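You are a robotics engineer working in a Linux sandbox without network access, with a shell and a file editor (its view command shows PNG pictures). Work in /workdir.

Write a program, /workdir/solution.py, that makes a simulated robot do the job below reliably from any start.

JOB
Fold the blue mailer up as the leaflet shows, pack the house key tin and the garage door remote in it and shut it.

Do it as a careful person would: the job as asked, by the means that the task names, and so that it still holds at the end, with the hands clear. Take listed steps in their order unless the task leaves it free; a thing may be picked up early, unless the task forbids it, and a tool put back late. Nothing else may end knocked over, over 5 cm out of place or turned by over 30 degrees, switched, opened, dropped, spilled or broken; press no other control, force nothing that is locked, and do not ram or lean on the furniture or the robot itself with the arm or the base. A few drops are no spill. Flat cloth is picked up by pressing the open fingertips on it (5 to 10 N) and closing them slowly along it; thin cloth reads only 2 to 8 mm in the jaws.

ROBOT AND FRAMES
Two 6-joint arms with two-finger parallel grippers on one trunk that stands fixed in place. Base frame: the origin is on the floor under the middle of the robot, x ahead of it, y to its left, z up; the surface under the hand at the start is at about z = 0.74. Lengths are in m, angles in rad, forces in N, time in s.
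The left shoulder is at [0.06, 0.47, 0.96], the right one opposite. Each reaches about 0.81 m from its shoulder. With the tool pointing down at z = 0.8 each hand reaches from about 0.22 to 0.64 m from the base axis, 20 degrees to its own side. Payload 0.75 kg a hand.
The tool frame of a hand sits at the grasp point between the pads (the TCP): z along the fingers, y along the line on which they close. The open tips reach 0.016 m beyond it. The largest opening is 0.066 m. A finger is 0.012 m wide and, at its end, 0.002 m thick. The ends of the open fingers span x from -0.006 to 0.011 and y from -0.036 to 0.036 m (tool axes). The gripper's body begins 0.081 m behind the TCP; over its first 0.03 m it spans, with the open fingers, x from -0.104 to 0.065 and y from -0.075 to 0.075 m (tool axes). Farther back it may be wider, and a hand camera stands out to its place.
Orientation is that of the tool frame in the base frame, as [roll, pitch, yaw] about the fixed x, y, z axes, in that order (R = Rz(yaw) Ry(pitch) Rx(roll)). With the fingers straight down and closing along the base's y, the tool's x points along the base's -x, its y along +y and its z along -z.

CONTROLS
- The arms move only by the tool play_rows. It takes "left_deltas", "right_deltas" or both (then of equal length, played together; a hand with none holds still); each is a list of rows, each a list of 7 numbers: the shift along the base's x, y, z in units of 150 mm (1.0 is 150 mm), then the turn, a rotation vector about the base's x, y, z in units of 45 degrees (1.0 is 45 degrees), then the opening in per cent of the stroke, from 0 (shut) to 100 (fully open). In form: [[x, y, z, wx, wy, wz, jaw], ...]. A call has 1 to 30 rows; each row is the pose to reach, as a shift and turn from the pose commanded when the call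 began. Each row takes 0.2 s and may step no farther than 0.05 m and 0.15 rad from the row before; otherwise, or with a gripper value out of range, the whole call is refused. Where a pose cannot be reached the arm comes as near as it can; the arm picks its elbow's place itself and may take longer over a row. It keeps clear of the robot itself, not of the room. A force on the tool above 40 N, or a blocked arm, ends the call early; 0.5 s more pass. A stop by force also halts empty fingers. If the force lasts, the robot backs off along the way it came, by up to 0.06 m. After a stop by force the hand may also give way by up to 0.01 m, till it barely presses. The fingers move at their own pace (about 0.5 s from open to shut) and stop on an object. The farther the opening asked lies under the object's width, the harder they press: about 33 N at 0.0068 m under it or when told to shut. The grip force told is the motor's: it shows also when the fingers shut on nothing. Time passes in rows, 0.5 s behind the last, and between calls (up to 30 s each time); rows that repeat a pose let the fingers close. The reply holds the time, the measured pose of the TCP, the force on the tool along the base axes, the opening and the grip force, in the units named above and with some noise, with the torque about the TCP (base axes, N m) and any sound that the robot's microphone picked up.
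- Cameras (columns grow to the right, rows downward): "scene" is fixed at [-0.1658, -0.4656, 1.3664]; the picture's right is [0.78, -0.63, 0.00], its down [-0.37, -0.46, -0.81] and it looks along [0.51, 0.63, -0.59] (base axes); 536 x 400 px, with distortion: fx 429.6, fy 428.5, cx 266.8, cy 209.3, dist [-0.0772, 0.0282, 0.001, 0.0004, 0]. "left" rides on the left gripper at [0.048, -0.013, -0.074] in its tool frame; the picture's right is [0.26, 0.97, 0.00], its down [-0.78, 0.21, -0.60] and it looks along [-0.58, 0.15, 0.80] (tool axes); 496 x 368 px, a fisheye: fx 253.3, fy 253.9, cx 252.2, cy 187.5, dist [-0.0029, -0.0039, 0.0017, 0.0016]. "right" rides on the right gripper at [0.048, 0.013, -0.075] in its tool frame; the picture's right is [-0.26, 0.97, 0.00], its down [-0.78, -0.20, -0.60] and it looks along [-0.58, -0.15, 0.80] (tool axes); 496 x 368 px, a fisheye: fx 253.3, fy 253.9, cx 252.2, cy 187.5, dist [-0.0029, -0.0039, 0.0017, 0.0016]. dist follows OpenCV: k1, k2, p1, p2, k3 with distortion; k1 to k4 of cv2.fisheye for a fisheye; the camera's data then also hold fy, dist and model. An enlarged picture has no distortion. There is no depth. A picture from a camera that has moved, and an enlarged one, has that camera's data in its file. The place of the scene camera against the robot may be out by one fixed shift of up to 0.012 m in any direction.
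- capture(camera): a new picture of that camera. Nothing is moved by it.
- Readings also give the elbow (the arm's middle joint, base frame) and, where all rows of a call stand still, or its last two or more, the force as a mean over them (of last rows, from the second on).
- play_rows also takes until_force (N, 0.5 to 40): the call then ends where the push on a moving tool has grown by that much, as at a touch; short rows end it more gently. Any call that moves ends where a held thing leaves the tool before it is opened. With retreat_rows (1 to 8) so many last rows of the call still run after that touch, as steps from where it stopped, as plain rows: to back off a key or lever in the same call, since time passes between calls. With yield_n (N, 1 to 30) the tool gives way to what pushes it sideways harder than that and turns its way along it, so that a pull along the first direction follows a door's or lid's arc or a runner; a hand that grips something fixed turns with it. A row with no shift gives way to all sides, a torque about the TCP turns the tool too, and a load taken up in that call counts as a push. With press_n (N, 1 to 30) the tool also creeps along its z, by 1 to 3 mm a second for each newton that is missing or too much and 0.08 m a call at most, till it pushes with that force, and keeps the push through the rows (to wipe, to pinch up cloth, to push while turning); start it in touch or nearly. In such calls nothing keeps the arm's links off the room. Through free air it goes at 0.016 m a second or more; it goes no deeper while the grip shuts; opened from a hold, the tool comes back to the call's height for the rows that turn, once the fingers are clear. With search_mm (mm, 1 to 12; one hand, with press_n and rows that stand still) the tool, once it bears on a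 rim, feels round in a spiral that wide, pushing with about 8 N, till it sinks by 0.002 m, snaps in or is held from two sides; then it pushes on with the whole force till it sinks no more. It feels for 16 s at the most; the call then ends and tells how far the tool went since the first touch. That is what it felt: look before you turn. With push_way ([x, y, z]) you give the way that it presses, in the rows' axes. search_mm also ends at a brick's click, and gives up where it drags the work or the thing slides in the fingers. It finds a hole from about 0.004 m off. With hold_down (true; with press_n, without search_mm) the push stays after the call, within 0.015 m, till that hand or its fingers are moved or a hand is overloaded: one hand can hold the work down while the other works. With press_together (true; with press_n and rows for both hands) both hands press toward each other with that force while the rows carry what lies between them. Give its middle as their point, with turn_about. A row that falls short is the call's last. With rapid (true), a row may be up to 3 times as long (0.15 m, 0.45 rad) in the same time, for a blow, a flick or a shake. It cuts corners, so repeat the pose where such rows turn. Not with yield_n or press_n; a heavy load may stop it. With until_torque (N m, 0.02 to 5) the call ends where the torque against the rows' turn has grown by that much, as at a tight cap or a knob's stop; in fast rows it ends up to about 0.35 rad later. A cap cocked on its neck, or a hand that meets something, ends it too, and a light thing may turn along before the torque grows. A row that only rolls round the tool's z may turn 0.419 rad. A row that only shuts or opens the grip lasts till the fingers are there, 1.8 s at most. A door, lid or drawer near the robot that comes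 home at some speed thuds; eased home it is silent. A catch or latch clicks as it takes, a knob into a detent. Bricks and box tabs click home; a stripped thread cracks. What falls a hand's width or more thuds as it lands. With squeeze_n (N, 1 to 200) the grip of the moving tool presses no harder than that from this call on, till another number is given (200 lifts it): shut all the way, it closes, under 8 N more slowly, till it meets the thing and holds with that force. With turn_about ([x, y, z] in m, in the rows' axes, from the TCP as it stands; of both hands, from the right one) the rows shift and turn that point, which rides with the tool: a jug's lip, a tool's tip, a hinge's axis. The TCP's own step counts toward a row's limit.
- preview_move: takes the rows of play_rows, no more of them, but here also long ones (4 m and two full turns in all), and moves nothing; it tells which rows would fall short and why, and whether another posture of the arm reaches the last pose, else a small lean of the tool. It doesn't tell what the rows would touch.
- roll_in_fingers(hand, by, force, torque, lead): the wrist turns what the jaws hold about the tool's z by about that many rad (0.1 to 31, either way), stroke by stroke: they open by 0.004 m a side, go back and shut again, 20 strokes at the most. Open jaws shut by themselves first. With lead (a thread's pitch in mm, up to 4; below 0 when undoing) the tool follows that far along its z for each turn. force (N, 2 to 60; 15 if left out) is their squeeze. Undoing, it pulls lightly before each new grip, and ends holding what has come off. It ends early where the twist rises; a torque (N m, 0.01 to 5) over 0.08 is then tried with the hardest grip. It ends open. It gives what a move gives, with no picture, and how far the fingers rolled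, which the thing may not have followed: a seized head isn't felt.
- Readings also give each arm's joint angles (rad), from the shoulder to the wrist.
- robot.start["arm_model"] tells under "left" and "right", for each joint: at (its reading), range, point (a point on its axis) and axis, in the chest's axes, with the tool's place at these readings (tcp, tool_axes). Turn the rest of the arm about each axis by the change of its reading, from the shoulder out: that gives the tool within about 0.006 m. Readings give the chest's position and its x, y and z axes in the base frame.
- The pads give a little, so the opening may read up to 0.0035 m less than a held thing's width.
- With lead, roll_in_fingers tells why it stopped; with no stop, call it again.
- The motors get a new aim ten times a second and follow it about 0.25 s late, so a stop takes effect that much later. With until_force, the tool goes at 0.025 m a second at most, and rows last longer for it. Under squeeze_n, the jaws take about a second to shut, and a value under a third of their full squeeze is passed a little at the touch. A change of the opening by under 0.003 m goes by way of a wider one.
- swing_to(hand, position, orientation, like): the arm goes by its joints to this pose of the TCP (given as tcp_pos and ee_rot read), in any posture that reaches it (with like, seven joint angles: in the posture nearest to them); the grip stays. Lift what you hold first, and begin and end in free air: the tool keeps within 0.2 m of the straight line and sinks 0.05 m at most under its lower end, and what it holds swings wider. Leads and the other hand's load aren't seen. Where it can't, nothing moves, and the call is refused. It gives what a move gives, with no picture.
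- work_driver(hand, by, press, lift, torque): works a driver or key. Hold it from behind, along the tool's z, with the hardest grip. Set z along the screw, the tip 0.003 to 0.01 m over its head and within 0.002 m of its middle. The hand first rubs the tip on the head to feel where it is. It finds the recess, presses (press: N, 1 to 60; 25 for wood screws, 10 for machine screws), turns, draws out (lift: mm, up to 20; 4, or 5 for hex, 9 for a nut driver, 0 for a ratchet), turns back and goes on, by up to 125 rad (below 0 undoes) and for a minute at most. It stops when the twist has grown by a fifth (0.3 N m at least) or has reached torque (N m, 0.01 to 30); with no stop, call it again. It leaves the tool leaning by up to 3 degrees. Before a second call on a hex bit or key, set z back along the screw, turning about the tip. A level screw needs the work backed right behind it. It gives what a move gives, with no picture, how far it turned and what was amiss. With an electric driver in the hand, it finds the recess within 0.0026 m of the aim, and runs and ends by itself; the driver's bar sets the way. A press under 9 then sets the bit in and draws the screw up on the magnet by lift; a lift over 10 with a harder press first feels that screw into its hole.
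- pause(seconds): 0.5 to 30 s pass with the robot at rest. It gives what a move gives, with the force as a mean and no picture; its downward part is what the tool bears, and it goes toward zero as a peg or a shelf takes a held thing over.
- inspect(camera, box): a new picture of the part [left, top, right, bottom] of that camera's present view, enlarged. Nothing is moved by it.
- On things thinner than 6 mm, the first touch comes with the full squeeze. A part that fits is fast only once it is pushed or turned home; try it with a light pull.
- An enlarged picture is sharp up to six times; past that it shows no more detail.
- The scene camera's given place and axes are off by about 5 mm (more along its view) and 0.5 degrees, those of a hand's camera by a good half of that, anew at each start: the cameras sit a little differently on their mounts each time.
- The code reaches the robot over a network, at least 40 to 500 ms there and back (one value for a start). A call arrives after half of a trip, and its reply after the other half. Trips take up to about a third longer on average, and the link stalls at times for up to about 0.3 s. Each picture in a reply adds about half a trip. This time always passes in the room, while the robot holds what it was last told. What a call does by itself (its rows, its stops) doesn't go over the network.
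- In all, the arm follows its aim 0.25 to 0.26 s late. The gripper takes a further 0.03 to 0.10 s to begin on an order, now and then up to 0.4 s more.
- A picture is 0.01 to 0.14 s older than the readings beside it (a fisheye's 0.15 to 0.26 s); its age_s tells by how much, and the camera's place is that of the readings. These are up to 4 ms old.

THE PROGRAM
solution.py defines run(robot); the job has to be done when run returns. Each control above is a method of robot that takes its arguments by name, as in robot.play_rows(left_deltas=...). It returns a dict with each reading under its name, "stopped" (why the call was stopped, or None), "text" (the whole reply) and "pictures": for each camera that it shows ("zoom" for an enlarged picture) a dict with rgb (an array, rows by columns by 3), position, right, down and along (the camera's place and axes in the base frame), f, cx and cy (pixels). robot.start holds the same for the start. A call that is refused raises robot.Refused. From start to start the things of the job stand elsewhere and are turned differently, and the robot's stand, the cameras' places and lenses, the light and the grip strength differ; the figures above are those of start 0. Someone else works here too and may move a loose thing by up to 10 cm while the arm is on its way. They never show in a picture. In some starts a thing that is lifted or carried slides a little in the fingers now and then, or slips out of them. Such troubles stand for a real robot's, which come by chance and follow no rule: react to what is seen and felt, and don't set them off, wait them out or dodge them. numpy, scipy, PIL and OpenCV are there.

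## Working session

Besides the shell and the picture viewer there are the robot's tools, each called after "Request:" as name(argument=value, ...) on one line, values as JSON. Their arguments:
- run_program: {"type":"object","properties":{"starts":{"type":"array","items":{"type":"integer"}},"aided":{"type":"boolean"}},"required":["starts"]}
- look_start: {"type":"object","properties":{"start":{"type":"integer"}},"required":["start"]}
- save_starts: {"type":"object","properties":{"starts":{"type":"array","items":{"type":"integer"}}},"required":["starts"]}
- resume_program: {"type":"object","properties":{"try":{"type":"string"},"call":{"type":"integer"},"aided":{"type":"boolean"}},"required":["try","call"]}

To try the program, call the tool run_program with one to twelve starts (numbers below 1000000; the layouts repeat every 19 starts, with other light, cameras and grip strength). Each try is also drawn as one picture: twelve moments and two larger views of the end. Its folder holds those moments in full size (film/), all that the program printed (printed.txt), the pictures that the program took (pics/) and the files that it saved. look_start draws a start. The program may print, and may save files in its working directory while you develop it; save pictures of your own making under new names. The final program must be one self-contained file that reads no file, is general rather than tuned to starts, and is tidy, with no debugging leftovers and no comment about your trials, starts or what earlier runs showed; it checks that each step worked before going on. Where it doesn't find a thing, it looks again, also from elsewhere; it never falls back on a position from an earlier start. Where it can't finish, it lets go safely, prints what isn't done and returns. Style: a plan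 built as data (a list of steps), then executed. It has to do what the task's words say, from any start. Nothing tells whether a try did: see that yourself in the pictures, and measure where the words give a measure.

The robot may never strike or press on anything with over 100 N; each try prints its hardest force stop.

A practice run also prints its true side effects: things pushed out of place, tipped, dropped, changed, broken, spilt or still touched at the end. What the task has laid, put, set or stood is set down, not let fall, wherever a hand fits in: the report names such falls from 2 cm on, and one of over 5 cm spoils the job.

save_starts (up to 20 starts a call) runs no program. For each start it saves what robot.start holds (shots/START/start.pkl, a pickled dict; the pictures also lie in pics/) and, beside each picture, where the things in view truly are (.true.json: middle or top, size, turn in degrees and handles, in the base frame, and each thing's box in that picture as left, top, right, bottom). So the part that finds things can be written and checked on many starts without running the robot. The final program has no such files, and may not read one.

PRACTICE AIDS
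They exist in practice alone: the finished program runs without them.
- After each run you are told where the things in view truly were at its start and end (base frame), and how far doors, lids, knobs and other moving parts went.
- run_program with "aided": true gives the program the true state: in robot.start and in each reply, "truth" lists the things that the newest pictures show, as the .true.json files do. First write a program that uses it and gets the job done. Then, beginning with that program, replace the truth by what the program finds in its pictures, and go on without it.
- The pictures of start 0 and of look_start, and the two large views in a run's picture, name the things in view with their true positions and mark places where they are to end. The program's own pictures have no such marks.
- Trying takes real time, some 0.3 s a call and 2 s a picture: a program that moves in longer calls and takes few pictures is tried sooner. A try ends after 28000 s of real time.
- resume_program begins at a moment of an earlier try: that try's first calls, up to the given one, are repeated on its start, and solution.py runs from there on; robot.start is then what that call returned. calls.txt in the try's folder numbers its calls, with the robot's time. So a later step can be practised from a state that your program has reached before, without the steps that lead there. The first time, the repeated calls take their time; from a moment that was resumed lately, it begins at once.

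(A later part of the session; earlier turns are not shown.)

```bash
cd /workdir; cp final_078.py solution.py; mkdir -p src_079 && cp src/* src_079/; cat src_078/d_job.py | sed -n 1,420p
```

```text
# ---------------------------------------------------------------- the job

# Views for calibrating: x, distance to the hand's own side, z, camera side, lean azimuth, lean.
SURVEY = [(450, 90, 130, 15, 15, 60), (460, 80, 100, 60, -45, 30), (400, 180, 120, 75, -150, 40),
          (370, 20, 140, -165, -120, 60), (330, 50, 150, -60, -90, 60), (400, 130, 120, -135, -135, 50),
          (310, 20, 140, 180, 30, 30)]
# Views for finding the things: x, distance to the hand's own side.
SEARCH = [(360, 330), (300, 230), (440, 230), (440, 430), (280, 430), (360, 90)]
# Where the mailer lies for each part of the work, so that both arms reach it well.
FLAT_PLACE, BACK_PLACE = Frame(392, -5, 0), Frame(348, -10, 38)
SIDE_PLACE = {"left": Frame(375, 10, -10), "right": Frame(375, 25, 5)}
LID_PLACE = Frame(375, 10, -9)
HIGH_VIEW = vec(-55, -115, 200), tool(-105, (75, 20))   # for the right camera, of the lid
LOW_VIEW = vec(-35, -125, 100), tool(-100, (80, 30))
WING_AXES = {"left": edge_grip(0, 0, -98, -1)[1], "right": edge_grip(0, 0, 130, 1)[1]}   # how each hand takes the lid
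SHUT = 172   # from this slope on, the lid is level with the walls
TRIES = 4


def require(condition, complaint):
    if not condition:
        raise Trouble(complaint)


class Eyes(Hands):
    """Keeps track of the mailer (`state`: its place and the angle of each crease) and finds the things."""

    def __init__(self, robot):
        super().__init__(robot)
        self.state = dict.fromkeys(list(PANELS)[1:], 0.0)
        self.seen = {}
        self.holder = None   # the hand that pinches the front wall
        self.fetcher = {TIN: "left", REMOTE: "right"}   # the hand that looks for each thing first
        self.load = None     # the thing in a hand, with the place and the way that it lay
        self.pile = vec(3, -7)   # where the things go in the tray: the left wing will swing down beside them
        self.lid_held = False

    def believe(self, state):
        self.state.update(state)
        self.frame = Frame(self.state["x"], self.state["y"], self.state["yaw"])

    def picture(self, hand):
        self.seen[hand] = View(self.arms[hand], self.robot.capture(camera=hand)["pictures"][hand])
        return self.seen[hand]

    def aside(self, *hands):
        self.swing({hand: [(vec(350, 280 * SIDE[hand], 200), tool(180, (-45 * SIDE[hand], 10)), WIDE)]
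                    for hand in hands}, WORLD)

    def outlook(self, hand, target):
        az = -65 * SIDE[hand]
        p = self.frame.world(target) - heading(az) * 120 + UP * 140
        return np.clip(p, (270, -300, 0), (470, 400, 260)), tool(az + 180, (az, 20)), WIDE

    def look(self, movers=(), target=(0, 0, 30), folds=None, cameras=HANDS, tilted=False, instead=None):
        """Measures the mailer and returns the misfit. The `movers` first go to see it well.

        folds: {crease: (angle expected, spread)}; instead: the same for the case that the last step has failed."""
        def fit(case):
            expected = {**self.state, **{name: angle for name, (angle, _) in case.items()},
                        "z": 0, "roll": 0, "pitch": 0}
            spreads = {"x": 20, "y": 20, "yaw": 8, **{name: 3 for name in PANELS if abs(expected.get(name, 0)) > 4},
                       **{name: spread for name, (_, spread) in case.items()},
                       **({"z": 8, "roll": 5, "pitch": 5} if tilted else {})}
            state = fit_mailer(views, expected, spreads)
            return misfit(views, state), {key: state[key] for key in state if key in case or key not in PANELS}

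        for _ in range(3):
            if movers:
                self.swing({hand: [self.outlook(hand, target)] for hand in movers}, WORLD)
            self.pause(0.5)
            views, before = [self.picture(hand) for hand in cameras], self.frame
            wrong, state = fit(folds or {})
            if instead and (other := fit(instead))[0] < 0.65 * wrong - 0.003:
                wrong, state = other
            self.believe(state)
            if wrong < 0.16 and (not movers or self.frame.near(before, 50, 25)):
                return wrong
        raise Trouble("the mailer does not look as it should")

    def look_round(self, **what):
        """A look with every hand that is free."""
        self.look([hand for hand in HANDS if hand != self.holder], **what)

    def survey(self):
        views = [View(arm, self.robot.start["pictures"][hand]) for hand, arm in self.arms.items()]
        for _ in range(3):
            self.aside(*HANDS)
            for hand, s in SIDE.items():
                for x, y, z, face, az, lean in SURVEY:
                    self.swing({hand: [(vec(x, 40 + s * y, z), tool(s * face, (s * az, lean)), WIDE)]}, WORLD, wait=4)
                    views.append(self.picture(hand))
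                self.aside(hand)
            place, errors = calibrate(list(self.arms.values()), views)
            if sum(len(e) > 30 and np.median(abs(e)) < 0.8 for e in errors) >= len(views) - 2:
                return self.believe(place)
            views = []
        raise Trouble("the views of the blank do not agree")

    def see_thing(self, hand, name, middle, reach):
        """The middle and long axis (azimuth) of the thing's top, if this hand's camera sees it there."""
        score, p, R = find_thing(self.picture(hand), name, middle, reach)
        if score > 0.78:
            return p, np.degrees(np.arctan2(R[1, 0], R[0, 0]))

    def search(self, name):
        """Looks for the thing from one place after another. The hand that sees it will fetch it."""
        for hand in (self.fetcher[name], OTHER[self.fetcher[name]]):
            s = SIDE[hand]
            for x, y in SEARCH:
                p = vec(x, y if s > 0 else -0.8 * y, 230)
                self.swing({hand: [(p, tool(s * 165), WIDE)]}, WORLD, wait=4)
                if found := self.see_thing(hand, name, vec(p[0] + 50, p[1], THICK), 190):
                    self.fetcher[name] = hand
                    return found
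            self.aside(hand)
        raise Trouble("the %s is not to be seen" % name)


class Walls(Eyes):
    """Turns the blank into a tray."""

    def rise(self, hands, height):
        self.go({hand: [(self.planned(hand) + UP * height,)] for hand in hands}, step=15, free=True)

    def touch_down(self, spots, force, **options):
        self.go({hand: [(p + UP * 22,)] for hand, p in spots.items()}, free=True)
        self.go({hand: [(p + UP * 2,)] for hand, p in spots.items()}, step=10)
        self.press(spots, force, **options)

    def drag(self, goal):
        """Slides the flat blank with shut fingers pressed on its side walls."""
        for _ in range(4):
            self.look_round(target=(20, 0, 0))
            if self.frame.near(goal, 22, 6) and abs(self.frame.origin[0] - goal.origin[0]) < 11:
                return
            spots = {}
            for hand, s in SIDE.items():
                reach = lambda p: np.linalg.norm((self.frame.world(p) - self.arms[hand].points[0])[:2])
                spot = min((vec(u, s * v, CARD) for u in (-30, 0, 30) for v in (90, 115, 150, 185)),
                           key=lambda p: max(reach(p), 540) + max(310 - self.frame.world(p)[0], 0)
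                           + np.hypot(p[0], s * p[1] - 115) / 10)
                if all(self.arms[hand].reaches(self.frame.world(spot + UP * z), self.frame.R @ tool(180))
                       for z in (0, 90)):
                    spots[hand] = spot
            require(spots, "the blank is out of reach")
            if len(spots) == 1:
                self.aside(OTHER[min(spots)])
            self.swing({hand: [(p + UP * 90, tool(180), 0)] for hand, p in spots.items()})
            self.touch_down(spots, 8)
            ways = {hand: [self.frame.carried(self.pose(hand), goal, k / 4) for k in range(1, 5)] for hand in spots}
            for part in (slice(None), slice(3, None)):
                self.go({hand: way[part] for hand, way in ways.items()}, step=8, turn=3, wait=2, free=True,
                        press_n=8, push_way=DOWN)
            self.rise(spots, 60)
            self.believe(dict(x=goal.origin[0], y=goal.origin[1], yaw=goal.yaw))
        raise Trouble("the blank does not slide to its place")

    def arch(self):
        """Squeezes the front ears toward each other till one buckles down and props up the front edge."""
        way = {hand: heading(-123 * s) for hand, s in SIDE.items()}
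        axes = {hand: tool(147 * s, (-130 * s, 14)) for hand, s in SIDE.items()}
        pad = lambda hand, v, z: astride(vec(-84, SIDE[hand] * (v + 3.2), z), axes[hand], way[hand], WIDE)
        self.swing({hand: [(pad(hand, 132, 60), axes[hand], WIDE)] for hand in HANDS})
        self.go({hand: [(pad(hand, 132, z),) for z in (10, 5, 1)] for hand in HANDS}, step=15)
        self.press(HANDS, 6)
        low = {hand: (self.at(hand) - pad(hand, 122, 0))[2] for hand in HANDS}
        for squeeze in (10, 14, 18, 21, 24, 27):
            self.go({hand: [(pad(hand, 122 - squeeze, low[hand]),)] for hand in HANDS}, step=2, wait=1,
                    press_n=6, push_way=DOWN)
            if sum((pad(hand, 122, 0) - self.at(hand))[1] * s for hand, s in SIDE.items()) > 38:
                break
        self.go({hand: [(self.planned(hand) + vec(0, s * (squeeze + 12), z),) for z in (2, 50)]
                 for hand, s in SIDE.items()}, step=8, free=True)

    def front_gaps(self):
        """How high the front edge stands off the table on each side."""
        self.look_round(target=(-50, 0, 0), tilted=True, folds={
            name: (self.state[name], 25) for name in ("left front ear", "right front ear")})
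        return {hand: self.state["z"] + (tilt_of(self.state) @ on_panel("front", -104, 45 * s, self.state))[2]
                for hand, s in SIDE.items()}

    def front_stands(self):
        ears = lambda *angle: {side + " front ear": angle for side in HANDS}
        self.look_round(target=(-30, 0, 20), folds={"front": (79, 4), **ears(-28, 4)},
                        instead={"front": (15, 20), **ears(0, 12)})
        return self.state["front"] > 60

    def fold_front(self):
        if self.state["front"] > 20 and self.front_stands():
            return
        propped = lambda hand: self.state["front"] > 20 or self.state[hand + " front ear"] < -20
        if not any(map(propped, HANDS)):
            self.drag(FLAT_PLACE)
            self.arch()
        gaps = self.front_gaps()
        hand = max(gaps, key=gaps.get)
        require(gaps[hand] > 10 and propped(hand), "the front edge has not come up")
        s, other, forward = SIDE[hand], OTHER[hand], heading(0)
        axes = lambda lean, aside=0: tool(90 * s, (0, lean), (90 * s, aside))
        under = lambda u, z, lean: (astride(vec(u, 45 * s, z), axes(lean), forward, WIDE), axes(lean), WIDE)

        def stroke(angle):
            R = axes(np.interp(angle, (15, 50, 138), (32, 18, 12)), np.interp(angle, (40, 138), (0, -15)))
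            jaw = np.interp(angle, (15, 50, 100), (66, 40, 28))
            tip = hooked("front", 58, angle, 45 * s, R, 11) + forward * np.interp(angle, (30, 50, 90), (6, 6, 0))
            return astride(tip, R, forward, jaw), R, jaw

        holding, spot = tool(90 * s, (115 * s, 36)), vec(22, -5 * s, 8)
        self.swing({other: [(vec(50, -90 * s, 100), holding, 0)]})
        self.swing({hand: [under(-108, 70, 22)]})
        self.move(hand, under(-112, 20, 23), step=10, free=True)
        self.move(hand, under(-111, 4, 24), under(-101, 3, 28), under(-90, 3, 33), step=6)
        self.swing({other: [(spot + UP * 50, holding, 0)]})
        self.touch_down({other: spot}, 13, hold_down=True)
        self.believe(dict(zip("xy", self.frame.world((np.clip(self.at(other)[0] - spot[0], 0, 7), 0, 0)))))
        self.move(hand, under(-93, 3, 33), step=3)
        self.state["front"] = 79
        self.take_up_play(hand, UP * 10, 6)
        self.move(hand, *map(stroke, (20, 30, 45, 60, 75, 90, 105, 120, 138)), step=8)
        self.move(hand, (None,), wait=22, press_n=14, free=True)
        self.move(hand, *[stroke(angle)[:1] for angle in (120, 100, 80, 65)], step=12, free=True)
        self.take_up_play(other, UP * 10, 4)
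        self.move(other, (self.planned(other) + UP * 22,), step=8)
        self.move(other, (vec(70, -70 * s, 110),), free=True)
        self.rise([hand], 60)
        require(self.front_stands(), "the front wall has not stayed up")

    def pinch(self, hand, what):
        self.jaws(hand, 0, wait=3)
        require(0.8 < self.arms[hand].gap < 4.5, "the %s is not between the fingers" % what)

    def let_go(self):
        if hand := self.holder:
            self.holder = None
            self.jaws(hand, 30)
            self.move(hand, backed(self.pose(hand), 60), free=True)

    def hold(self, hand, goal, along=48, lean=24):
        """Takes the mailer by its front wall, holds that upright and brings it to `goal`."""
        s = SIDE[hand]
        grip = edge_grip(-80, along * s, -lean * s, s)
        if self.holder != hand or self.arms[hand].gap < 0.8:
            self.let_go()
            self.state["front"] = 86
            self.look_round()
            p, R = folded("front", grip, self.state)
            self.swing({hand: [(*backed((p - vec(0, 7 * s, -4), R), 45), 36)]})
            self.look(cameras=[OTHER[hand], hand])
            self.move(hand, backed((p - vec(0, 7 * s, 0), R), 30), (p, R), step=8)
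            self.holder = hand
            self.pinch(hand, "front wall")
        elif self.frame.near(goal, 20, 8):
            return
        for _ in range(3):
            self.aside(OTHER[hand])
            upright = swung(self.pose(hand), vec(-46.5, 0, CARD / 2), (0, 1, 0), 90 - self.front_tilt(hand))
            p, R = upright[0] * (1, 1, 0) + UP * min(upright[0][2], 36), upright[1]
            self.move(hand, *[self.frame.carried((p + UP * 2, R), goal, k) for k in (0, 0.5, 1)], step=10, turn=4)
            self.believe(dict(x=goal.origin[0], y=goal.origin[1], yaw=goal.yaw, front=90))
            self.move(hand, (p, R), free=True)
            self.move(hand, (p - UP, R))
            self.look_round()
            require(self.arms[hand].gap > 0.8 and abs(self.at(hand)[0] + 46.5) < 9, "the front wall has slipped away")
            if self.frame.near(goal, 15, 6):
                return
        raise Trouble("the mailer does not follow the hand")

    def front_tilt(self, hand):
        """The angle of the front wall, from the fingers that pinch it."""
        normal = self.pose(hand)[1][:, 1] * SIDE[hand]
        return np.degrees(np.arctan2(normal[0], normal[2]))

    def fold_back(self):
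        """The left hand pinches a corner of the lid and pushes it in, so that the back wall folds far over and sets."""
        if self.state["back"] > 78:
            return
        self.hold("right", BACK_PLACE, 45, 15)
        level = swung(self.pose("right"), vec(-46.5, 0, CARD / 2), (0, 1, 0), 5)
        front = lambda roll: rolled(level, roll, 121)
        corner = lambda back, slope, roll=0: rolled(
            folded("lid", edge_grip(176, 50, -135, -1), {"back": back, "lid": slope - back}), roll, 121)
        first = self.state["back"], self.state["back"] + self.state["lid"]
        tilt = 22 if corner(*first)[0][2] < 55 else 0
        self.move("right", *map(front, (0, tilt / 2, tilt)), step=8, turn=3)
        p, R = corner(*first, tilt)
        self.swing({"left": [(p - R[:, 2] * 60 + UP * 40, R, 50)]})
        self.move("left", backed((p, R), 50), free=True)
        self.move("left", (p,), step=8)
        self.pinch("left", "lid")
        stages = ((15, 25, 0.8), (30, 42, 0.4), (45, 50, 0.1), (60, 52, 0), (75, 52, 0), (90, 52, 0), (105, 52, 0),
                  (120, 50, 0), (135, 49, 0), (150, 48, 0))
        self.together([{"right": front(roll * tilt), "left": corner(back, slope, roll * tilt)}
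                       for back, slope, roll in stages if back > first[0] + 8], step=8, turn=4)
        p, R = corner(150, 48)
        for _ in range(2):
            p = p + (corner(150, 48)[0] - self.at("left") + (self.at("right") - level[0]) * (1, 0, 0)) * (1, 0, 1)
            self.move("left", (p, R), step=8)
        self.pause(28)
        self.move("left", corner(135, 42), corner(120, 35), corner(103, 27), step=8, turn=4)
        self.jaws("left", 30)
        self.move("left", backed(corner(103, 27), 50), free=True)
        self.look_round(target=(50, 0, 40), folds={"back": (88, 15), "lid": (-58, 15), "left back ear": (-30, 4),
                                                   "right back ear": (-30, 4)})
        require(self.state["back"] > 78, "the back wall has not stayed up")

    def fold_ear(self, hand, wall):
        """One finger sweeps the ear in. At the back the other goes behind the wall, and the two clamp the ear flat."""
        s, back, name = SIDE[hand], wall == "back", "%s %s ear" % (hand, wall)
        w, first, least = (1, -30, 86) if back else (-1, -45, 58)
        self.hold(OTHER[hand], SIDE_PLACE[hand])

        def sweep(angle, off=4, behind=None):
            az = -90 + np.interp(angle, (0, 100, 150), (-15, 0, 0) if back else (15, 0, -7))
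            v = 113 - back * np.interp(angle, (90, 135, 150), (0, 1.5, 6))
            p = on_panel(name, 59 * w, v * s, {**self.state, name: angle}, -off)
            z = np.interp(angle, (-20, 30, 120), (14, 26, 24)) if back else 18
            R = tool((az + 180) * s, (az * s, np.interp(angle, (40, 120), (50, 60)) if back else 54))
            behind = behind or np.interp(angle, (105, 125), (12, 5))
            jaw = back * np.interp(angle, (20, 80), (0, 48 + behind - p[0]))
            return astride(vec(p[0], p[1], z), R, heading(0), jaw), R, jaw

        p, R, _ = sweep(first, 22)
        self.swing({hand: [(p - R[:, 2] * 60 + UP * 10, R, 0)]})
        self.move(hand, backed((p, R), 25), free=True)
        self.move(hand, (p,), step=10)
        self.state[wall] = min(self.state[wall], 92)
        self.move(hand, *map(sweep, np.linspace(first + 10, 60 if back else 152, 10)), step=8)
        if back:
            self.steer(hand, self.holder, map(sweep, (75, 90, 105, 120, 135, 150)), step=6)
            self.jaws(hand, 0, wait=16)
        clamped = not back or 1.2 < self.arms[hand].gap < 8
        way = [sweep(angle, 4, -5) for angle in ((140, 120, 100) if back else (130, 110, 90, 70))]
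        self.move(hand, *way, (way[-1][0] + vec(0, 40 * s, 25),), step=10, free=True)
        self.look_round(target=(0, 50 * s, 25),
                        folds={name: (least + 14, 4), "back": (self.state["back"], 3 + 3 * back)})
        self.state[name] = ear_angle(self.seen[hand], self.state, name)
        require(clamped and self.state[name] > least, "the %s has not stayed in" % name)

    def side_stroke(self, hand, outer, total, lean, jaw, lap, off):
        """One finger lies `lap` from the inner wall's end; `total` is the sum of the side's three creases."""
        s, R = SIDE[hand], tool(180, (-90 * SIDE[hand], lean))
        creases = {hand + " outer": outer, hand + " top": (total - outer) / 2, hand + " inner": (total - outer) / 2}
        return astride(on_panel(hand + " inner", 17, s * (204 - lap), creases, -off), R, vec(0, s, 0), jaw), R, jaw

    def lift_side(self, hand):
        """The holder rolls the mailer; the hand reaches under the raised side and carries it up and over."""
        s, other = SIDE[hand], OTHER[hand]
        rim = 84 if self.state[other + " outer"] > 45 else 121
        level, roll = self.pose(other), s * 24 * 288 / (204 + rim)
        axes = lambda lean: tool(180, (-90 * s, lean))
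        self.swing({hand: [(vec(-75, 165 * s, 110), axes(60), 0)]})
        self.move(other, rolled(level, roll / 2, rim), rolled(level, roll, rim), step=8, turn=3)
        self.move(hand, (vec(-75, 160 * s, 62), axes(66)), free=True)
        self.move(hand, (vec(17, 158 * s, 62),), step=12)
        self.together([{other: rolled(level, roll / 2, rim), hand: (vec(17, 154 * s, 68),)},
                       {other: level, hand: self.side_stroke(hand, 46, 50, 66, 0, 26, 3)}], step=6, turn=3)
        return [(60, 65, 58, 0, 25, 2), (75, 80, 48, 0, 24, 2), (88, 97, 36, 12, 23, 2), (90, 125, 28, 30, 23, 1),
                (91, 155, 20, 42, 23, 1), (92, 180, 12, 46, 24, 1), (92, 210, 7, 42, 22, 1), (91, 235, 5, 36, 18, 1)]

    def straddle_side(self, hand):
        """Brings the open fingers down round a side that has sprung back."""
        outer = self.state[hand + " outer"]
        p, R, jaw = self.side_stroke(hand, outer, 154, 45, 58, 23, 14)
        self.swing({hand: [(p + UP * 50, R, jaw)]})
        self.move(hand, (p,), free=True)
        return [(outer, 156, 45, 56, 23, 1), ((outer + 91) / 2, 168, 42, 52, 23, 1), (91, 180, 38, 52, 23, 1),
                (91, 210, 24, 43, 22, 1), (91, 235, 12, 34, 18, 1)]

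    def fold_side(self, hand):
        """Stands the outer wall up, rolls the inner wall over the ears and strokes its tab down into the slot."""
        s, axes = SIDE[hand], lambda lean: tool(180, (-90 * SIDE[hand], lean))
        self.hold(OTHER[hand], SIDE_PLACE[hand])
        self.clicked = False
        if self.state[hand + " outer"] < 78:
            rows = self.lift_side(hand) if self.state[hand + " outer"] < 35 else self.straddle_side(hand)
            self.move(hand, *[self.side_stroke(hand, *row) for row in rows + [(90, 250, 5, 27, 13, 1)]], step=6, turn=4)
            self.seat(hand)
        else:
            self.swing({hand: [(vec(8, 68 * s, 110), axes(55), 0)]})
        self.move(hand, (vec(8, 68 * s, 82), axes(55), 0), free=True)
        self.move(hand, (vec(8, 66 * s, 66),), step=8)
        self.press([hand], 22, rows=16)
        self.move(hand, (vec(17, 100 * s, 110),), free=True)
        self.look_round(target=(0, 40 * s, 30), folds=self.side_angles(hand, 90, 90, 90, 90, 3),
                        instead=None if self.clicked else self.side_angles(hand, 51, 38, 70, 88, 10))
        require(self.clicked, "the %s tab has not clicked home" % hand)

    def side_angles(self, hand, outer, top, inner, ears, spread):
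        angles = {"outer": outer, "inner": inner, "front ear": ears, "back ear": ears}
        return {hand + " top": (top, 3), **{hand + " " + part: (angle, spread) for part, angle in angles.items()}}

    def seat(self, hand):
        """Clamps the doubled side and rocks it, so that the inner finger works the tab down into its slot."""
        s, axes = SIDE[hand], lambda lean: tool(180, (-90 * SIDE[hand], lean))
        z = self.planned(hand)[2]
        for rocked_before in range(3):
            self.move(hand, (vec(17, 78 * s, z), axes(5), 0), wait=3)
            self.move(hand, (vec(17, 80 * s, z - 2), axes(-12)), turn=2, wait=1)
            if self.clicked and rocked_before:
                break
            self.move(hand, (None, None, 14), wait=2)
            self.move(hand, (vec(17, 78 * s, z), axes(5)), turn=3)
        self.move(hand, (None, None, 28), wait=2)
        self.move(hand, (vec(17, 79 * s, 80), axes(6)), free=True)


class Job(Walls):
    """Packs the tray and shuts it."""

    def pick(self, name):
        """Lifts the thing by the middle of its long sides."""
        middle, az = self.search(name)
        for _ in range(5):
            hand = self.fetcher[name]
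            home = self.arms[hand].points[0] - middle
            face = min(az, az + 180, key=lambda a: abs(wrap(a - np.degrees(np.arctan2(home[1], home[0])))))
            self.swing({hand: [(middle + UP * 60, tool(face), WIDE)]}, WORLD, wait=4)
```

```bash
cd /workdir; cat src_078/d_job.py | sed -n 420,800p
```

```text
            self.swing({hand: [(middle + UP * 60, tool(face), WIDE)]}, WORLD, wait=4)
            before, (middle, az) = middle, self.see_thing(hand, name, middle, 120) or self.search(name)
            if np.linalg.norm(middle - before) > 15:
                continue
            face += wrap(2 * (az - face)) / 2
            spot = self.frame.local(middle * (1, 1, 0))
            self.move(hand, (spot + UP * 30, self.frame.R.T @ tool(face)), free=True, wait=4)
            if (close := self.see_thing(hand, name, middle, 12)) and np.linalg.norm(close[0] - middle) < 6:
                break
            self.rise([hand], 50)
        else:
            raise Trouble("the %s does not stay in sight" % name)
        self.move(hand, (spot + UP * 5,), step=10)
        self.jaws(hand, 0, wait=4)
        self.check_held(name)
        self.load = name, middle[:2], face
        self.rise([hand], 135)
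        self.check_held(name)

    def check_held(self, name):
        require(-5 < self.arms[self.fetcher[name]].gap - SIZES[name][1] < 3, "the %s is not between the fingers" % name)

    def in_hand(self, name):
        """The middle of the held thing's underside, in the tool's axes from the fingertips."""
        hand = self.fetcher[name]
        self.pause(0.5)
        self.check_held(name)
        view, (tip, R) = self.picture(hand), self.arms[hand].tip()
        score, p, axes = max((fit_thing(view, name, tip + R @ vec(x, 0, -9), R @ spin((1, 0, 0), 180) @ rz(yaw),
                                        (6, 2, 4), (2, 8, 2)) for yaw in (0, 180) for x in (-16, -8, 0, 8, 16)),
                             key=lambda match: match[0])
        return (p - axes[:, 2] * THICK - tip) @ R * (1, 0, 1) if score > 0.7 else vec(0, 0, 5)

    def clear_away(self, name, spots):
        """Moves a thing to the spot on its side if the blank lies near it or will come near it."""
        middle, _ = self.search(name)
        places = [self.frame, FLAT_PLACE, BACK_PLACE, *SIDE_PLACE.values()]
        rims = [place.world(self.frame.carried((p, np.eye(3)), FLAT_PLACE, k)[0] if k else p)
                for place in places for k in ((0, 0.3, 0.6) if place is self.frame else (0,)) for p in RIM[::6]]
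        if np.linalg.norm((np.array(rims) - middle)[:, :2], axis=1).min() > 65:
            return
        self.pick(name)
        hand = self.fetcher[name]
        self.put_down(name, spots[hand], 180 - 10 * SIDE[hand])

    def put_down(self, name, spot, face):
        hand, self.load = self.fetcher[name], None
        self.swing({hand: [(vec(*spot, 130), tool(face), 0)]}, WORLD)
        p = self.frame.local(vec(*spot, self.in_hand(name)[2]))
        self.move(hand, (p + UP * 25,), free=True)
        self.move(hand, (p,), step=8)
        self.jaws(hand, WIDE)
        self.rise([hand], 150)

    def settle(self):
        """Has the mailer stand free at the place for packing and shutting."""
        self.let_go()
        self.look_round(folds={"front": (86, 1), "lid": (self.state["lid"], 6)})
        if not self.frame.near(LID_PLACE, 22, 8):
            self.hold("right", LID_PLACE)
            self.let_go()
            self.look_round()

    def lies_inside(self, name, floor):
        """Whether the thing is seen on the pile in the tray, clear of where the flap and the wings will go."""
        for hand in (self.fetcher[name], OTHER[self.fetcher[name]]):
            if found := self.see_thing(hand, name, self.frame.world((0, 0, floor + THICK)), 40):
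                half = abs(rz(found[1] - self.frame.yaw)[:2, :2]) @ SIZES[name] / 2
                u, v, _ = self.frame.local(found[0])
                self.pile = np.clip((u, v), (-2, -12), (6, -4))
                return u - half[0] > -38 and abs(v) + half[1] < 57

    def pack(self, name, floor):
        """Sets the thing down crosswise in the middle of the tray, on what lies there up to the height `floor`."""
        self.settle()
        if self.lies_inside(name, floor):
            return
        self.aside(OTHER[self.fetcher[name]])
        self.pick(name)
        hand = self.fetcher[name]
        R = tool(90 * SIDE[hand])
        self.swing({hand: [(vec(0, 20 * SIDE[hand], 120), R, 0)]})
        offset, frame = R @ self.in_hand(name), self.frame
        self.look()
        if self.frame.near(frame, 6, 4):
            self.believe(dict(x=frame.origin[0], y=frame.origin[1], yaw=frame.yaw))
        at = lambda z: (vec(*self.pile, z) - offset, R)
        self.move(hand, at(70), free=True)
        self.move(hand, at(70), free=True)
        self.check_held(name)
        self.move(hand, at(np.clip(17 + offset[2], floor + 3, floor + 7)), step=8)   # keeps the fingers off the walls
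        self.load = None
        self.jaws(hand, self.arms[hand].gap + 4, wait=4)
        self.move(hand, (self.planned(hand) + UP * 25,), step=6)
        self.move(hand, at(110), step=12, free=True)
        self.look_round()
        require(self.lies_inside(name, floor), "the %s does not lie in the mailer" % name)

    def slope(self):
        return self.state["back"] + self.state["lid"]

    def see_lid(self, slope, spread, target, **others):
        """A look with the right hand, the lid expected at `slope`."""
        folds = {name.replace("_", " "): angle for name, angle in others.items()}
        self.look(["right"], target, {"lid": (slope - self.state["back"], spread), **folds}, ["right"])

    def find_lid(self):
        """Measures the lid, its wings and its flap after they have been let go and have sprung back."""
        self.see_lid(self.slope() - 28, 25, (20, 0, 70), flap=(min(self.state["flap"], 50), 15),
                     **{side + "_wing": (min(self.state[side + " wing"], 100), 20) for side in HANDS})

    def raise_lid(self):
        """The left hand takes the lid by its left wing and stands it up."""
        self.settle()
        self.look_round(target=(80, 0, 60), folds={"back": (85, 4), "lid": (self.slope() - 85, 8)})
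        first = self.state["left wing"]
        wing = lambda back, slope, angle: folded("left wing", edge_grip(157, 100, -90, -1),
                                                 {"back": back, "lid": slope - back, "left wing": angle})
        back, slope = self.state["back"], self.slope()
        p, R = wing(back, slope, first)[0], wing(back, slope, 28)[1]
        self.swing({"left": [(*backed((p, R), 60), 50)]})
        self.move("left", backed((p, R), 40), free=True)
        self.move("left", (p,), step=10)
        self.move("left", (*wing(back, slope, 20), 0), step=4)
        self.pinch("left", "left wing")
        self.move("left", *[wing(back, angle, 20) for angle in np.linspace(slope, 82, 6)[1:]], step=8, turn=4)
        self.see_lid(82, 8, (46, -30, 90), left_wing=(20, 4))

    def wing_sweep(self, hand, angle):
        """One finger is behind the lid, the other sweeps the wing round."""
        radius, a = np.interp(angle, (90, 130), (34, 39)), np.radians(angle)
        height = radius * np.sin(a)
        gap = 46 if angle < 100 else height + 8
        p = vec(163, SIDE[hand] * (72 + radius * np.cos(a)), CARD / 2 + height - gap / 2)
        return *folded("lid", (p, WING_AXES[hand]), self.state), gap

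    def turn_wing(self, hand):
        """Pinches the wing's end and turns it far enough for a finger to get behind it."""
        s, name = SIDE[hand], hand + " wing"
        end = lambda angle: folded(name, edge_grip(162, 102 * s, -153 * s, -s), {**self.state, name: angle})
        first = self.state[name]
        self.swing({hand: [(*backed(end(first), 60), 30)]})
        self.move(hand, backed(end(first), 35), free=True)
        self.move(hand, end(first), step=10)
        self.pinch(hand, name)
        self.move(hand, *map(end, np.linspace(first, 120, 9)[1:]), step=8, turn=6)
        self.move(hand, *map(end, (100, 80, 60)), step=12, turn=8)
        self.jaws(hand, 30)
        self.move(hand, backed(end(60), 45), free=True)
        self.state[name] = 60

    def clamp_wing(self, hand):
        """Clamps the wing flat on the lid, from where it will spring back to about square. This holds the lid."""
        s, name = SIDE[hand], hand + " wing"
        way = [self.wing_sweep(hand, angle) for angle in np.linspace(self.state[name] - 15, 132, 7)]
        p, R, gap = way[0]
        if hand == "left":
            self.flip(True)
            self.swing({hand: [(vec(0, 200, 190), R, gap)]})
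        self.swing({hand: [(p + vec(0, 30 * s, 0) - R[:, 2] * 30, R, gap)]})
        self.move(hand, (p + vec(0, 15 * s, 0),), free=True)
        self.steer(hand, OTHER[hand], way, step=6)
        self.move(hand, (on_panel("lid", 168, 47 * s, self.state, CARD), R, 0), step=4, wait=3)
        require(3.5 < self.arms[hand].gap < 9, "the %s is not clamped on the lid" % name)
        self.state[name] = 172
        self.move(hand, (on_panel("lid", 162, 47 * s, self.state, CARD),), step=4)
        self.lid_held |= hand == "left"

    def retake_lid(self):
        """The left hand clamps a lid that was let go, while the right one keeps the mailer from sliding off."""
        stop = on_panel("lid", 160, -75, self.state, 7), tool(180, (90, 60))
        self.swing({"right": [(*backed(stop, 60), 0)]})
        self.move("right", backed(stop, 25), free=True)
        self.move("right", stop, step=8)
        self.clamp_wing("left")
        self.move("right", backed(stop, 60), free=True)

    def fold_wings(self):
        """Each hand in turn holds the lid while the other folds its wing."""
        if self.slope() > 50:
            self.find_lid()
        if self.state["left wing"] > 40:
            self.retake_lid()
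        else:
            self.raise_lid()
        if self.state["right wing"] < 50:
            self.turn_wing("right")
            self.see_lid(self.slope(), 5, (46, -30, 90), right_wing=(55, 15))
            require(self.state["right wing"] > 45, "the right wing has not turned")
        self.state["right wing"] = 60
        self.clamp_wing("right")
        if not self.lid_held:
            self.jaws("left", 30)
            self.move("left", backed(self.pose("left"), 45), free=True)
            self.state["left wing"] = 10
            self.turn_wing("left")
            self.clamp_wing("left")
        way = [self.wing_sweep("right", angle) for angle in (130, 110, 90, 70)]
        self.move("right", *way, (way[-1][0] + vec(0, -25, 25),), step=10, free=True)
        self.see_lid(self.slope(), 5, (46, -30, 90), back=(self.state["back"], 5), right_wing=(101, 15))
        require(self.state["right wing"] > 82, "the right wing has not stayed in")

    def lid_way(self):
        """The way of the left hand that holds the lid: its pose for a slope, bearing `down` on the box."""
        (p, R), back = unfolded("lid", self.planned_pose("left"), self.state), self.state["back"]
        return lambda slope, down=0: folded("lid", (p + UP * down, spin((1, 0, 0), -down) @ R),
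                                            {"back": back, "lid": slope - back})

    def flap_is_in(self, slope, flap, viewpoint):
        """Unless it is behind the front wall, the flap stands out of the mailer's outline."""
        self.state["back"] = 90
        self.swing({"right": [(*viewpoint, WIDE)]})
        wrong = self.look(cameras=["right"], folds={"lid": (slope - 90, 8), "flap": (flap, 2)},
                          instead={"lid": (55, 20), "flap": (45, 20)})
        return wrong < 0.1 and self.slope() > 146 and self.state["flap"] > 84

    def bring_lid_over(self, back, lift):
        holding = self.lid_way()
        self.move("left", *[holding(slope, -lift) for slope in np.linspace(self.slope(), 134, 6)[1:]], step=8, turn=4)
        self.look(cameras=["right"], folds={"back": (back, 1), "lid": (134 - back, 6),
                                            "flap": (min(self.state["flap"], 55), 3 + 3 * lift)})

    def push_flap_in(self):
        """The right hand folds the flap as far as the wings let it, and keeps it there while the lid comes down."""
        holding, back, first, start = self.lid_way(), self.state["back"], self.slope(), self.state["flap"]

        def on_flap(slope, flap, radius, off=0):
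            p = on_panel("flap", 194.4 + radius, 32, {"back": back, "lid": slope - back, "flap": flap}, -off - 7)
            return p, tool(180, (0, np.interp(flap, (0, 110), (0, 22))), (90, 12))

        p, R = on_flap(first, start, 40, 14)
        self.swing({"right": [(p + UP * 30, R, 0)]})
        self.move("right", (p,), free=True)
        lead = self.steer("right", "left", [on_flap(first + 1, flap, np.interp(flap, (40, 134), (40, 32)))
                                            for flap in (10, 32, 54, 76, 96, 115, 134) if flap > start], step=6)
        self.together([{"left": holding(slope, down), "right": (p + lead, R)}
                       for slope, flap, radius, down in ((143, 133, 31, 1), (150, 130, 27, 2), (158, 125, 22, 4))
                       for p, R in [on_flap(slope, flap, radius)]], step=4, turn=2)
        p = on_flap(158, 100, 20)[0]
        self.move("right", (p,), (p + vec(-15, -10, 65),), step=10, free=True)

    def tuck(self):
        """The left hand brings the lid over, and the right steers the flap in behind the front wall."""
        if not self.lid_held:
            self.find_lid()
            self.retake_lid()
        for back, lift in ((max(self.state["back"], 87), 0), (90, 4), (90, 4)):
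            self.bring_lid_over(back, lift)
            self.push_flap_in()
            if self.flap_is_in(158, 103, HIGH_VIEW) and front_edge_shows(self.seen["right"], self.frame):
                return
        raise Trouble("the flap has not gone in")

    def is_shut(self):
        return self.flap_is_in(168, 90, LOW_VIEW) and self.slope() > SHUT

    def shut(self):
        """The right hand takes the lid over from the left and presses it home."""
        if not self.lid_held and not self.flap_is_in(170, 95, LOW_VIEW):
            self.tuck()
        R, on_lid = tool(180, (90, 12)), lambda off: on_panel("lid", 176, -8, self.state, -off)
        self.swing({"right": [(on_lid(0) + UP * 45, R, 0)]})
        self.move("right", (on_lid(0) + UP * 15,), free=True)
        self.press(["right"], 4, rows=10, hold_down=True)
        if self.lid_held:
            self.lid_held = False
            (p, R), up = self.pose("left"), on_lid(1) - on_lid(0)
            self.move("left", (p + up * 3, R, 16), wait=2)
            self.move("left", (p + up * 3 - R[:, 2] * 60,), (p + up * 50 - R[:, 2] * 100,), step=8, free=True)
            self.state["left wing"] = 103
        self.press(["right"], 9, rows=22, hold_down=True)
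        self.pause(5)
        self.rise(["right"], 70)
        require(self.is_shut(), "the lid does not stay shut")

    def square_up(self):
        """With one finger pressed on the lid, the other draws in the front wall, which the flap has splayed."""
        if self.slope() <= SHUT:
            self.shut()
        R = tool(-90, (0, 20))
        spread = lambda z, jaw: (astride(vec(-6, -25, z), R, heading(180), jaw), R, jaw)
        self.swing({"right": [spread(120, WIDE)]})
        self.move("right", spread(95, WIDE), free=True)
        self.move("right", spread(65, WIDE), step=8)
        self.press(["right"], 6)
        z = (self.at("right") - spread(0, WIDE)[0])[2]
        self.move("right", *[spread(z, jaw) for jaw in (58, 52, 46, 40, 34)], step=5, wait=4, press_n=6, push_way=DOWN)
        self.move("right", spread(z, 56), spread(z + 60, 56), step=8, free=True)
        self.pause(10)
        require(self.is_shut(), "the lid has come open again")

    def park(self):
        for hand, s in SIDE.items():
            with suppress(Trouble, self.robot.Refused):
                self.move(hand, (self.planned(hand) + vec(0, 50 * s, 50),), free=True)

    def withdraw(self):
        """Puts back what is carried, opens both hands and takes them clear."""
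        self.lid_held = False
        with suppress(Trouble, self.robot.Refused):
            if self.load:
                hand = self.fetcher[self.load[0]]
                self.rise([hand], max(0, 130 - self.at(hand)[2]))
                self.put_down(*self.load)
        with suppress(Trouble, self.robot.Refused):
            self.let_go()
        for hand, arm in self.arms.items():
            with suppress(Trouble, self.robot.Refused):
                if self.at(hand)[2] < 150:
                    self.jaws(hand, min(WIDE, arm.gap + 20))
                    self.move(hand, backed(self.pose(hand), 60), free=True)
                    self.rise([hand], 50)
        with suppress(Trouble, self.robot.Refused):
            self.flip(False)


# ---------------------------------------------------------------- the plan

PLAN = [
    ("find the blank", Job.survey),
    ("clear the tin out of the way", Job.clear_away, TIN, {"left": (420, 420), "right": (490, -305)}),
    ("clear the remote out of the way", Job.clear_away, REMOTE, {"left": (310, 440), "right": (380, -305)}),
    ("fold the front wall up", Job.fold_front),
    ("fold the back wall up", Job.fold_back),
    ("fold the left back ear in", Job.fold_ear, "left", "back"),
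    ("fold the left front ear in", Job.fold_ear, "left", "front"),
    ("fold the right back ear in", Job.fold_ear, "right", "back"),
    ("fold the right front ear in", Job.fold_ear, "right", "front"),
    ("fold the right side", Job.fold_side, "right"),
    ("fold the left side", Job.fold_side, "left"),
    ("pack the tin", Job.pack, TIN, CARD),
    ("pack the remote", Job.pack, REMOTE, CARD + THICK),
    ("fold the wings in", Job.fold_wings),
    ("tuck the flap in", Job.tuck),
    ("shut the lid", Job.shut),
    ("square the front wall", Job.square_up),
]


def run(robot):
    job = Job(robot)
    for index, (title, step, *arguments) in enumerate(PLAN):
        for _ in range(TRIES):
            try:
                step(job, *arguments)
                break
            except (Trouble, ValueError, robot.Refused) as trouble:
                print("Could not %s: %s" % (title, trouble))
                job.withdraw()
        else:
            print("Not done:", "; ".join(entry[0] for entry in PLAN[index:]))
            break
    job.park()
```

```bash
cd /workdir; diff src_078/d_job.py src/d_job.py; cat mk; cat dev/var.py
```

```text
17c17,19
< WING_AXES = {"left": edge_grip(0, 0, -98, -1)[1], "right": edge_grip(0, 0, 130, 1)[1]}   # how each hand takes the lid
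---
> WING_AXES = {"left": edge_grip(0, 0, -98, -1)[1], "right": edge_grip(0, 0, 125, 1)[1]}   # how each hand takes the lid
> PREBEND, UPRIGHT, INWARD, WING_GAP, FLAP_GAP, TURN_AZ, GUIDE, FLAP_V = 108, 84, 6, 15.5, 13.5, 145, 114, 25
> FLAP_AZ, TURN_TO = 135, 110
545,546c547,574
<         self.move("left", *[wing(back, angle, 20) for angle in np.linspace(slope, 82, 6)[1:]], step=8, turn=4)
<         self.see_lid(82, 8, (46, -30, 90), left_wing=(20, 4))
---
>         ease = lambda angle: np.interp(angle, (30, 116), (20, -14))   # keeps the wrist within its range
>         self.move("left", *[wing(back, angle, ease(angle)) for angle in (*np.linspace(slope, PREBEND, 8)[1:], UPRIGHT)],
>                   step=8, turn=4)
>         p, R = wing(back, UPRIGHT, 0)
>         self.move("left", (p, R, 14), wait=1)
>         self.move("left", (p + R[:, 2] * 48,), step=10)
>         self.pinch("left", "lid")
>         self.see_lid(UPRIGHT, 8, (46, -30, 90), left_wing=(0, 4))
> 
>     def fold_flap(self):
>         """One finger sweeps the flap round while the other gets behind the lid, and the two close on it."""
>         R = edge_grip(0, 0, FLAP_AZ, 1)[1]
> 
>         def sweep(angle, off=4):
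>             p = on_panel("flap", 194.4 + np.interp(angle, (0, 90), (40, 36)), FLAP_V, {"flap": angle}, -off)
>             jaw = np.interp(angle, (10, 60), (0, p[2] + np.interp(angle, (90, 120), (10, 5))))
>             return *folded("lid", (astride(p, R, -UP, jaw), R), self.state), jaw
> 
>         p, axes, _ = sweep(self.state["flap"], 16)
>         self.swing({"right": [(*backed((p, axes), 45), 0)]})
>         self.move("right", (p,), free=True)
>         self.state["flap"] = 95
>         self.steer("right", "left", map(sweep, (25, 50, 75, 95, 115, 135)), step=6)
>         self.move("right", (on_panel("lid", 169, FLAP_V, self.state, FLAP_GAP / 2), None, FLAP_GAP), step=4, wait=3)
>         way = [sweep(angle) for angle in (135, 115, 95, 75)]
>         self.move("right", *way, backed(way[-1], 30), step=10, free=True)
>         self.see_lid(self.slope(), 5, (46, -30, 90), flap=(95, 15))
>         require(self.state["flap"] > 80, "the flap has not stayed folded")
559c587
<         end = lambda angle: folded(name, edge_grip(162, 102 * s, -153 * s, -s), {**self.state, name: angle})
---
>         end = lambda angle: folded(name, edge_grip(155, 108 * s, -TURN_AZ * s, -s), {**self.state, name: angle})
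565c593
<         self.move(hand, *map(end, np.linspace(first, 120, 9)[1:]), step=8, turn=6)
---
>         self.move(hand, *map(end, np.linspace(first, TURN_TO, 9)[1:]), step=8, turn=6)
571,572c599,600
<     def clamp_wing(self, hand):
<         """Clamps the wing flat on the lid, from where it will spring back to about square. This holds the lid."""
---
>     def clamp_wing(self, hand, gap):
>         """Clamps the wing over the lid, from where it will spring back to about square. This holds the lid."""
575c603
<         p, R, gap = way[0]
---
>         p, R, wide = way[0]
578,579c606,607
<             self.swing({hand: [(vec(0, 200, 190), R, gap)]})
<         self.swing({hand: [(p + vec(0, 30 * s, 0) - R[:, 2] * 30, R, gap)]})
---
>             self.swing({hand: [(vec(0, 200, 190), R, wide)]})
>         self.swing({hand: [(p + vec(0, 30 * s, 0) - R[:, 2] * 30, R, wide)]})
582,585c610,616
<         self.move(hand, (on_panel("lid", 168, 47 * s, self.state, CARD), R, 0), step=4, wait=3)
<         require(3.5 < self.arms[hand].gap < 9, "the %s is not clamped on the lid" % name)
<         self.state[name] = 172
<         self.move(hand, (on_panel("lid", 162, 47 * s, self.state, CARD),), step=4)
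---
>         grip = lambda u: on_panel("lid", u, 47 * s, self.state, max(CARD, gap / 2))
>         if gap and hand == "left":   # tilted, so that the gripper will stay clear of the table
>             R = folded("lid", (p, spin((1, 0, 0), -6) @ WING_AXES[hand]), self.state)[1]
>         self.move(hand, (grip(165), R, gap), step=4, wait=3)
>         require(self.arms[hand].gap > 3.5 and abs(self.at(hand) - grip(165))[1] < 7, "the %s is not clamped" % name)
>         self.state[name] = 156 if gap else 172
>         self.move(hand, (grip(162),), step=4)
594c625
<         self.clamp_wing("left")
---
>         self.clamp_wing("left", 0)
604a636
>             self.fold_flap()
610c642
<         self.clamp_wing("right")
---
>         self.clamp_wing("right", WING_GAP)
613,614c645
<             self.move("left", backed(self.pose("left"), 45), free=True)
<             self.state["left wing"] = 10
---
>             self.move("left", backed(self.pose("left"), 93), free=True)
616c647
<             self.clamp_wing("left")
---
>             self.clamp_wing("left", WING_GAP)
619c650
<         self.see_lid(self.slope(), 5, (46, -30, 90), back=(self.state["back"], 5), right_wing=(101, 15))
---
>         self.see_lid(self.slope(), 5, (46, -30, 90), back=(self.state["back"], 5), right_wing=(95, 15))
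622c653
<     def lid_way(self):
---
>     def lid_way(self, inward=0):
625c656
<         return lambda slope, down=0: folded("lid", (p + UP * down, spin((1, 0, 0), -down) @ R),
---
>         return lambda slope, down=0: folded("lid", (p + vec(-inward, 0, down), spin((1, 0, 0), -down) @ R),
637,638c668,669
<         holding = self.lid_way()
<         self.move("left", *[holding(slope, -lift) for slope in np.linspace(self.slope(), 134, 6)[1:]], step=8, turn=4)
---
>         holding = self.lid_way(INWARD * (self.arms["left"].jaw > 0))
>         self.move("left", *[holding(slope, -lift) for slope in np.linspace(self.slope(), 134, 6)], step=8, turn=4)
640c671
<                                             "flap": (min(self.state["flap"], 55), 3 + 3 * lift)})
---
>                                             "flap": (min(self.state["flap"], 95), 6)})
652a684
>         most, firm = (GUIDE, 0) if self.arms["left"].jaw else (134, 1)
654,657c686,689
<                                             for flap in (10, 32, 54, 76, 96, 115, 134) if flap > start], step=6)
<         self.together([{"left": holding(slope, down), "right": (p + lead, R)}
<                        for slope, flap, radius, down in ((143, 133, 31, 1), (150, 130, 27, 2), (158, 125, 22, 4))
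<                        for p, R in [on_flap(slope, flap, radius)]], step=4, turn=2)
---
>                                             for flap in (10, 32, 54, 76, 96, most - 15, most) if flap > start], step=6)
>         for slope, flap, radius, down in ((143, most - 1, 31, 1), (150, most - 4, 27, 2), (158, most - 9, 22, 4)):
>             p, R = on_flap(slope, flap, radius)
>             self.together([{"left": holding(slope, down * firm), "right": (p + lead, R)}], step=4, turn=2)
670a703
>             self.jaws("left", 0)
683c716,719
<         self.press(["right"], 4, rows=10, hold_down=True)
---
>         if self.lid_held and self.arms["left"].jaw:
>             self.move("right", (on_lid(0),), step=4, wait=1)
>         else:
>             self.press(["right"], 4, rows=10, hold_down=True)
687c723
<             self.move("left", (p + up * 3, R, 16), wait=2)
---
>             self.move("left", (p + up * 3, R, max(16, self.arms["left"].jaw + 4)), wait=2)
689c725
<             self.state["left wing"] = 103
---
>             self.state["left wing"] = 98
#!/bin/bash
# mk [python lines] : development solution.py ; mk final : the real one
cd /workdir; cat src/a_geom.py src/b_arm.py src/c_look.py src/d_job.py > solution.py
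[ "$1" = final ] || { cat dev/over.py; printf '%s\n' "$@"; } >> solution.py
EACH=('fold_ear','fold_side')
ENDS=(9,10,13,14,15,16)
TOP_PRESS={44:28,70:28,69:28,74:28,85:28,87:16,76:16}.get(VAR,22)
```

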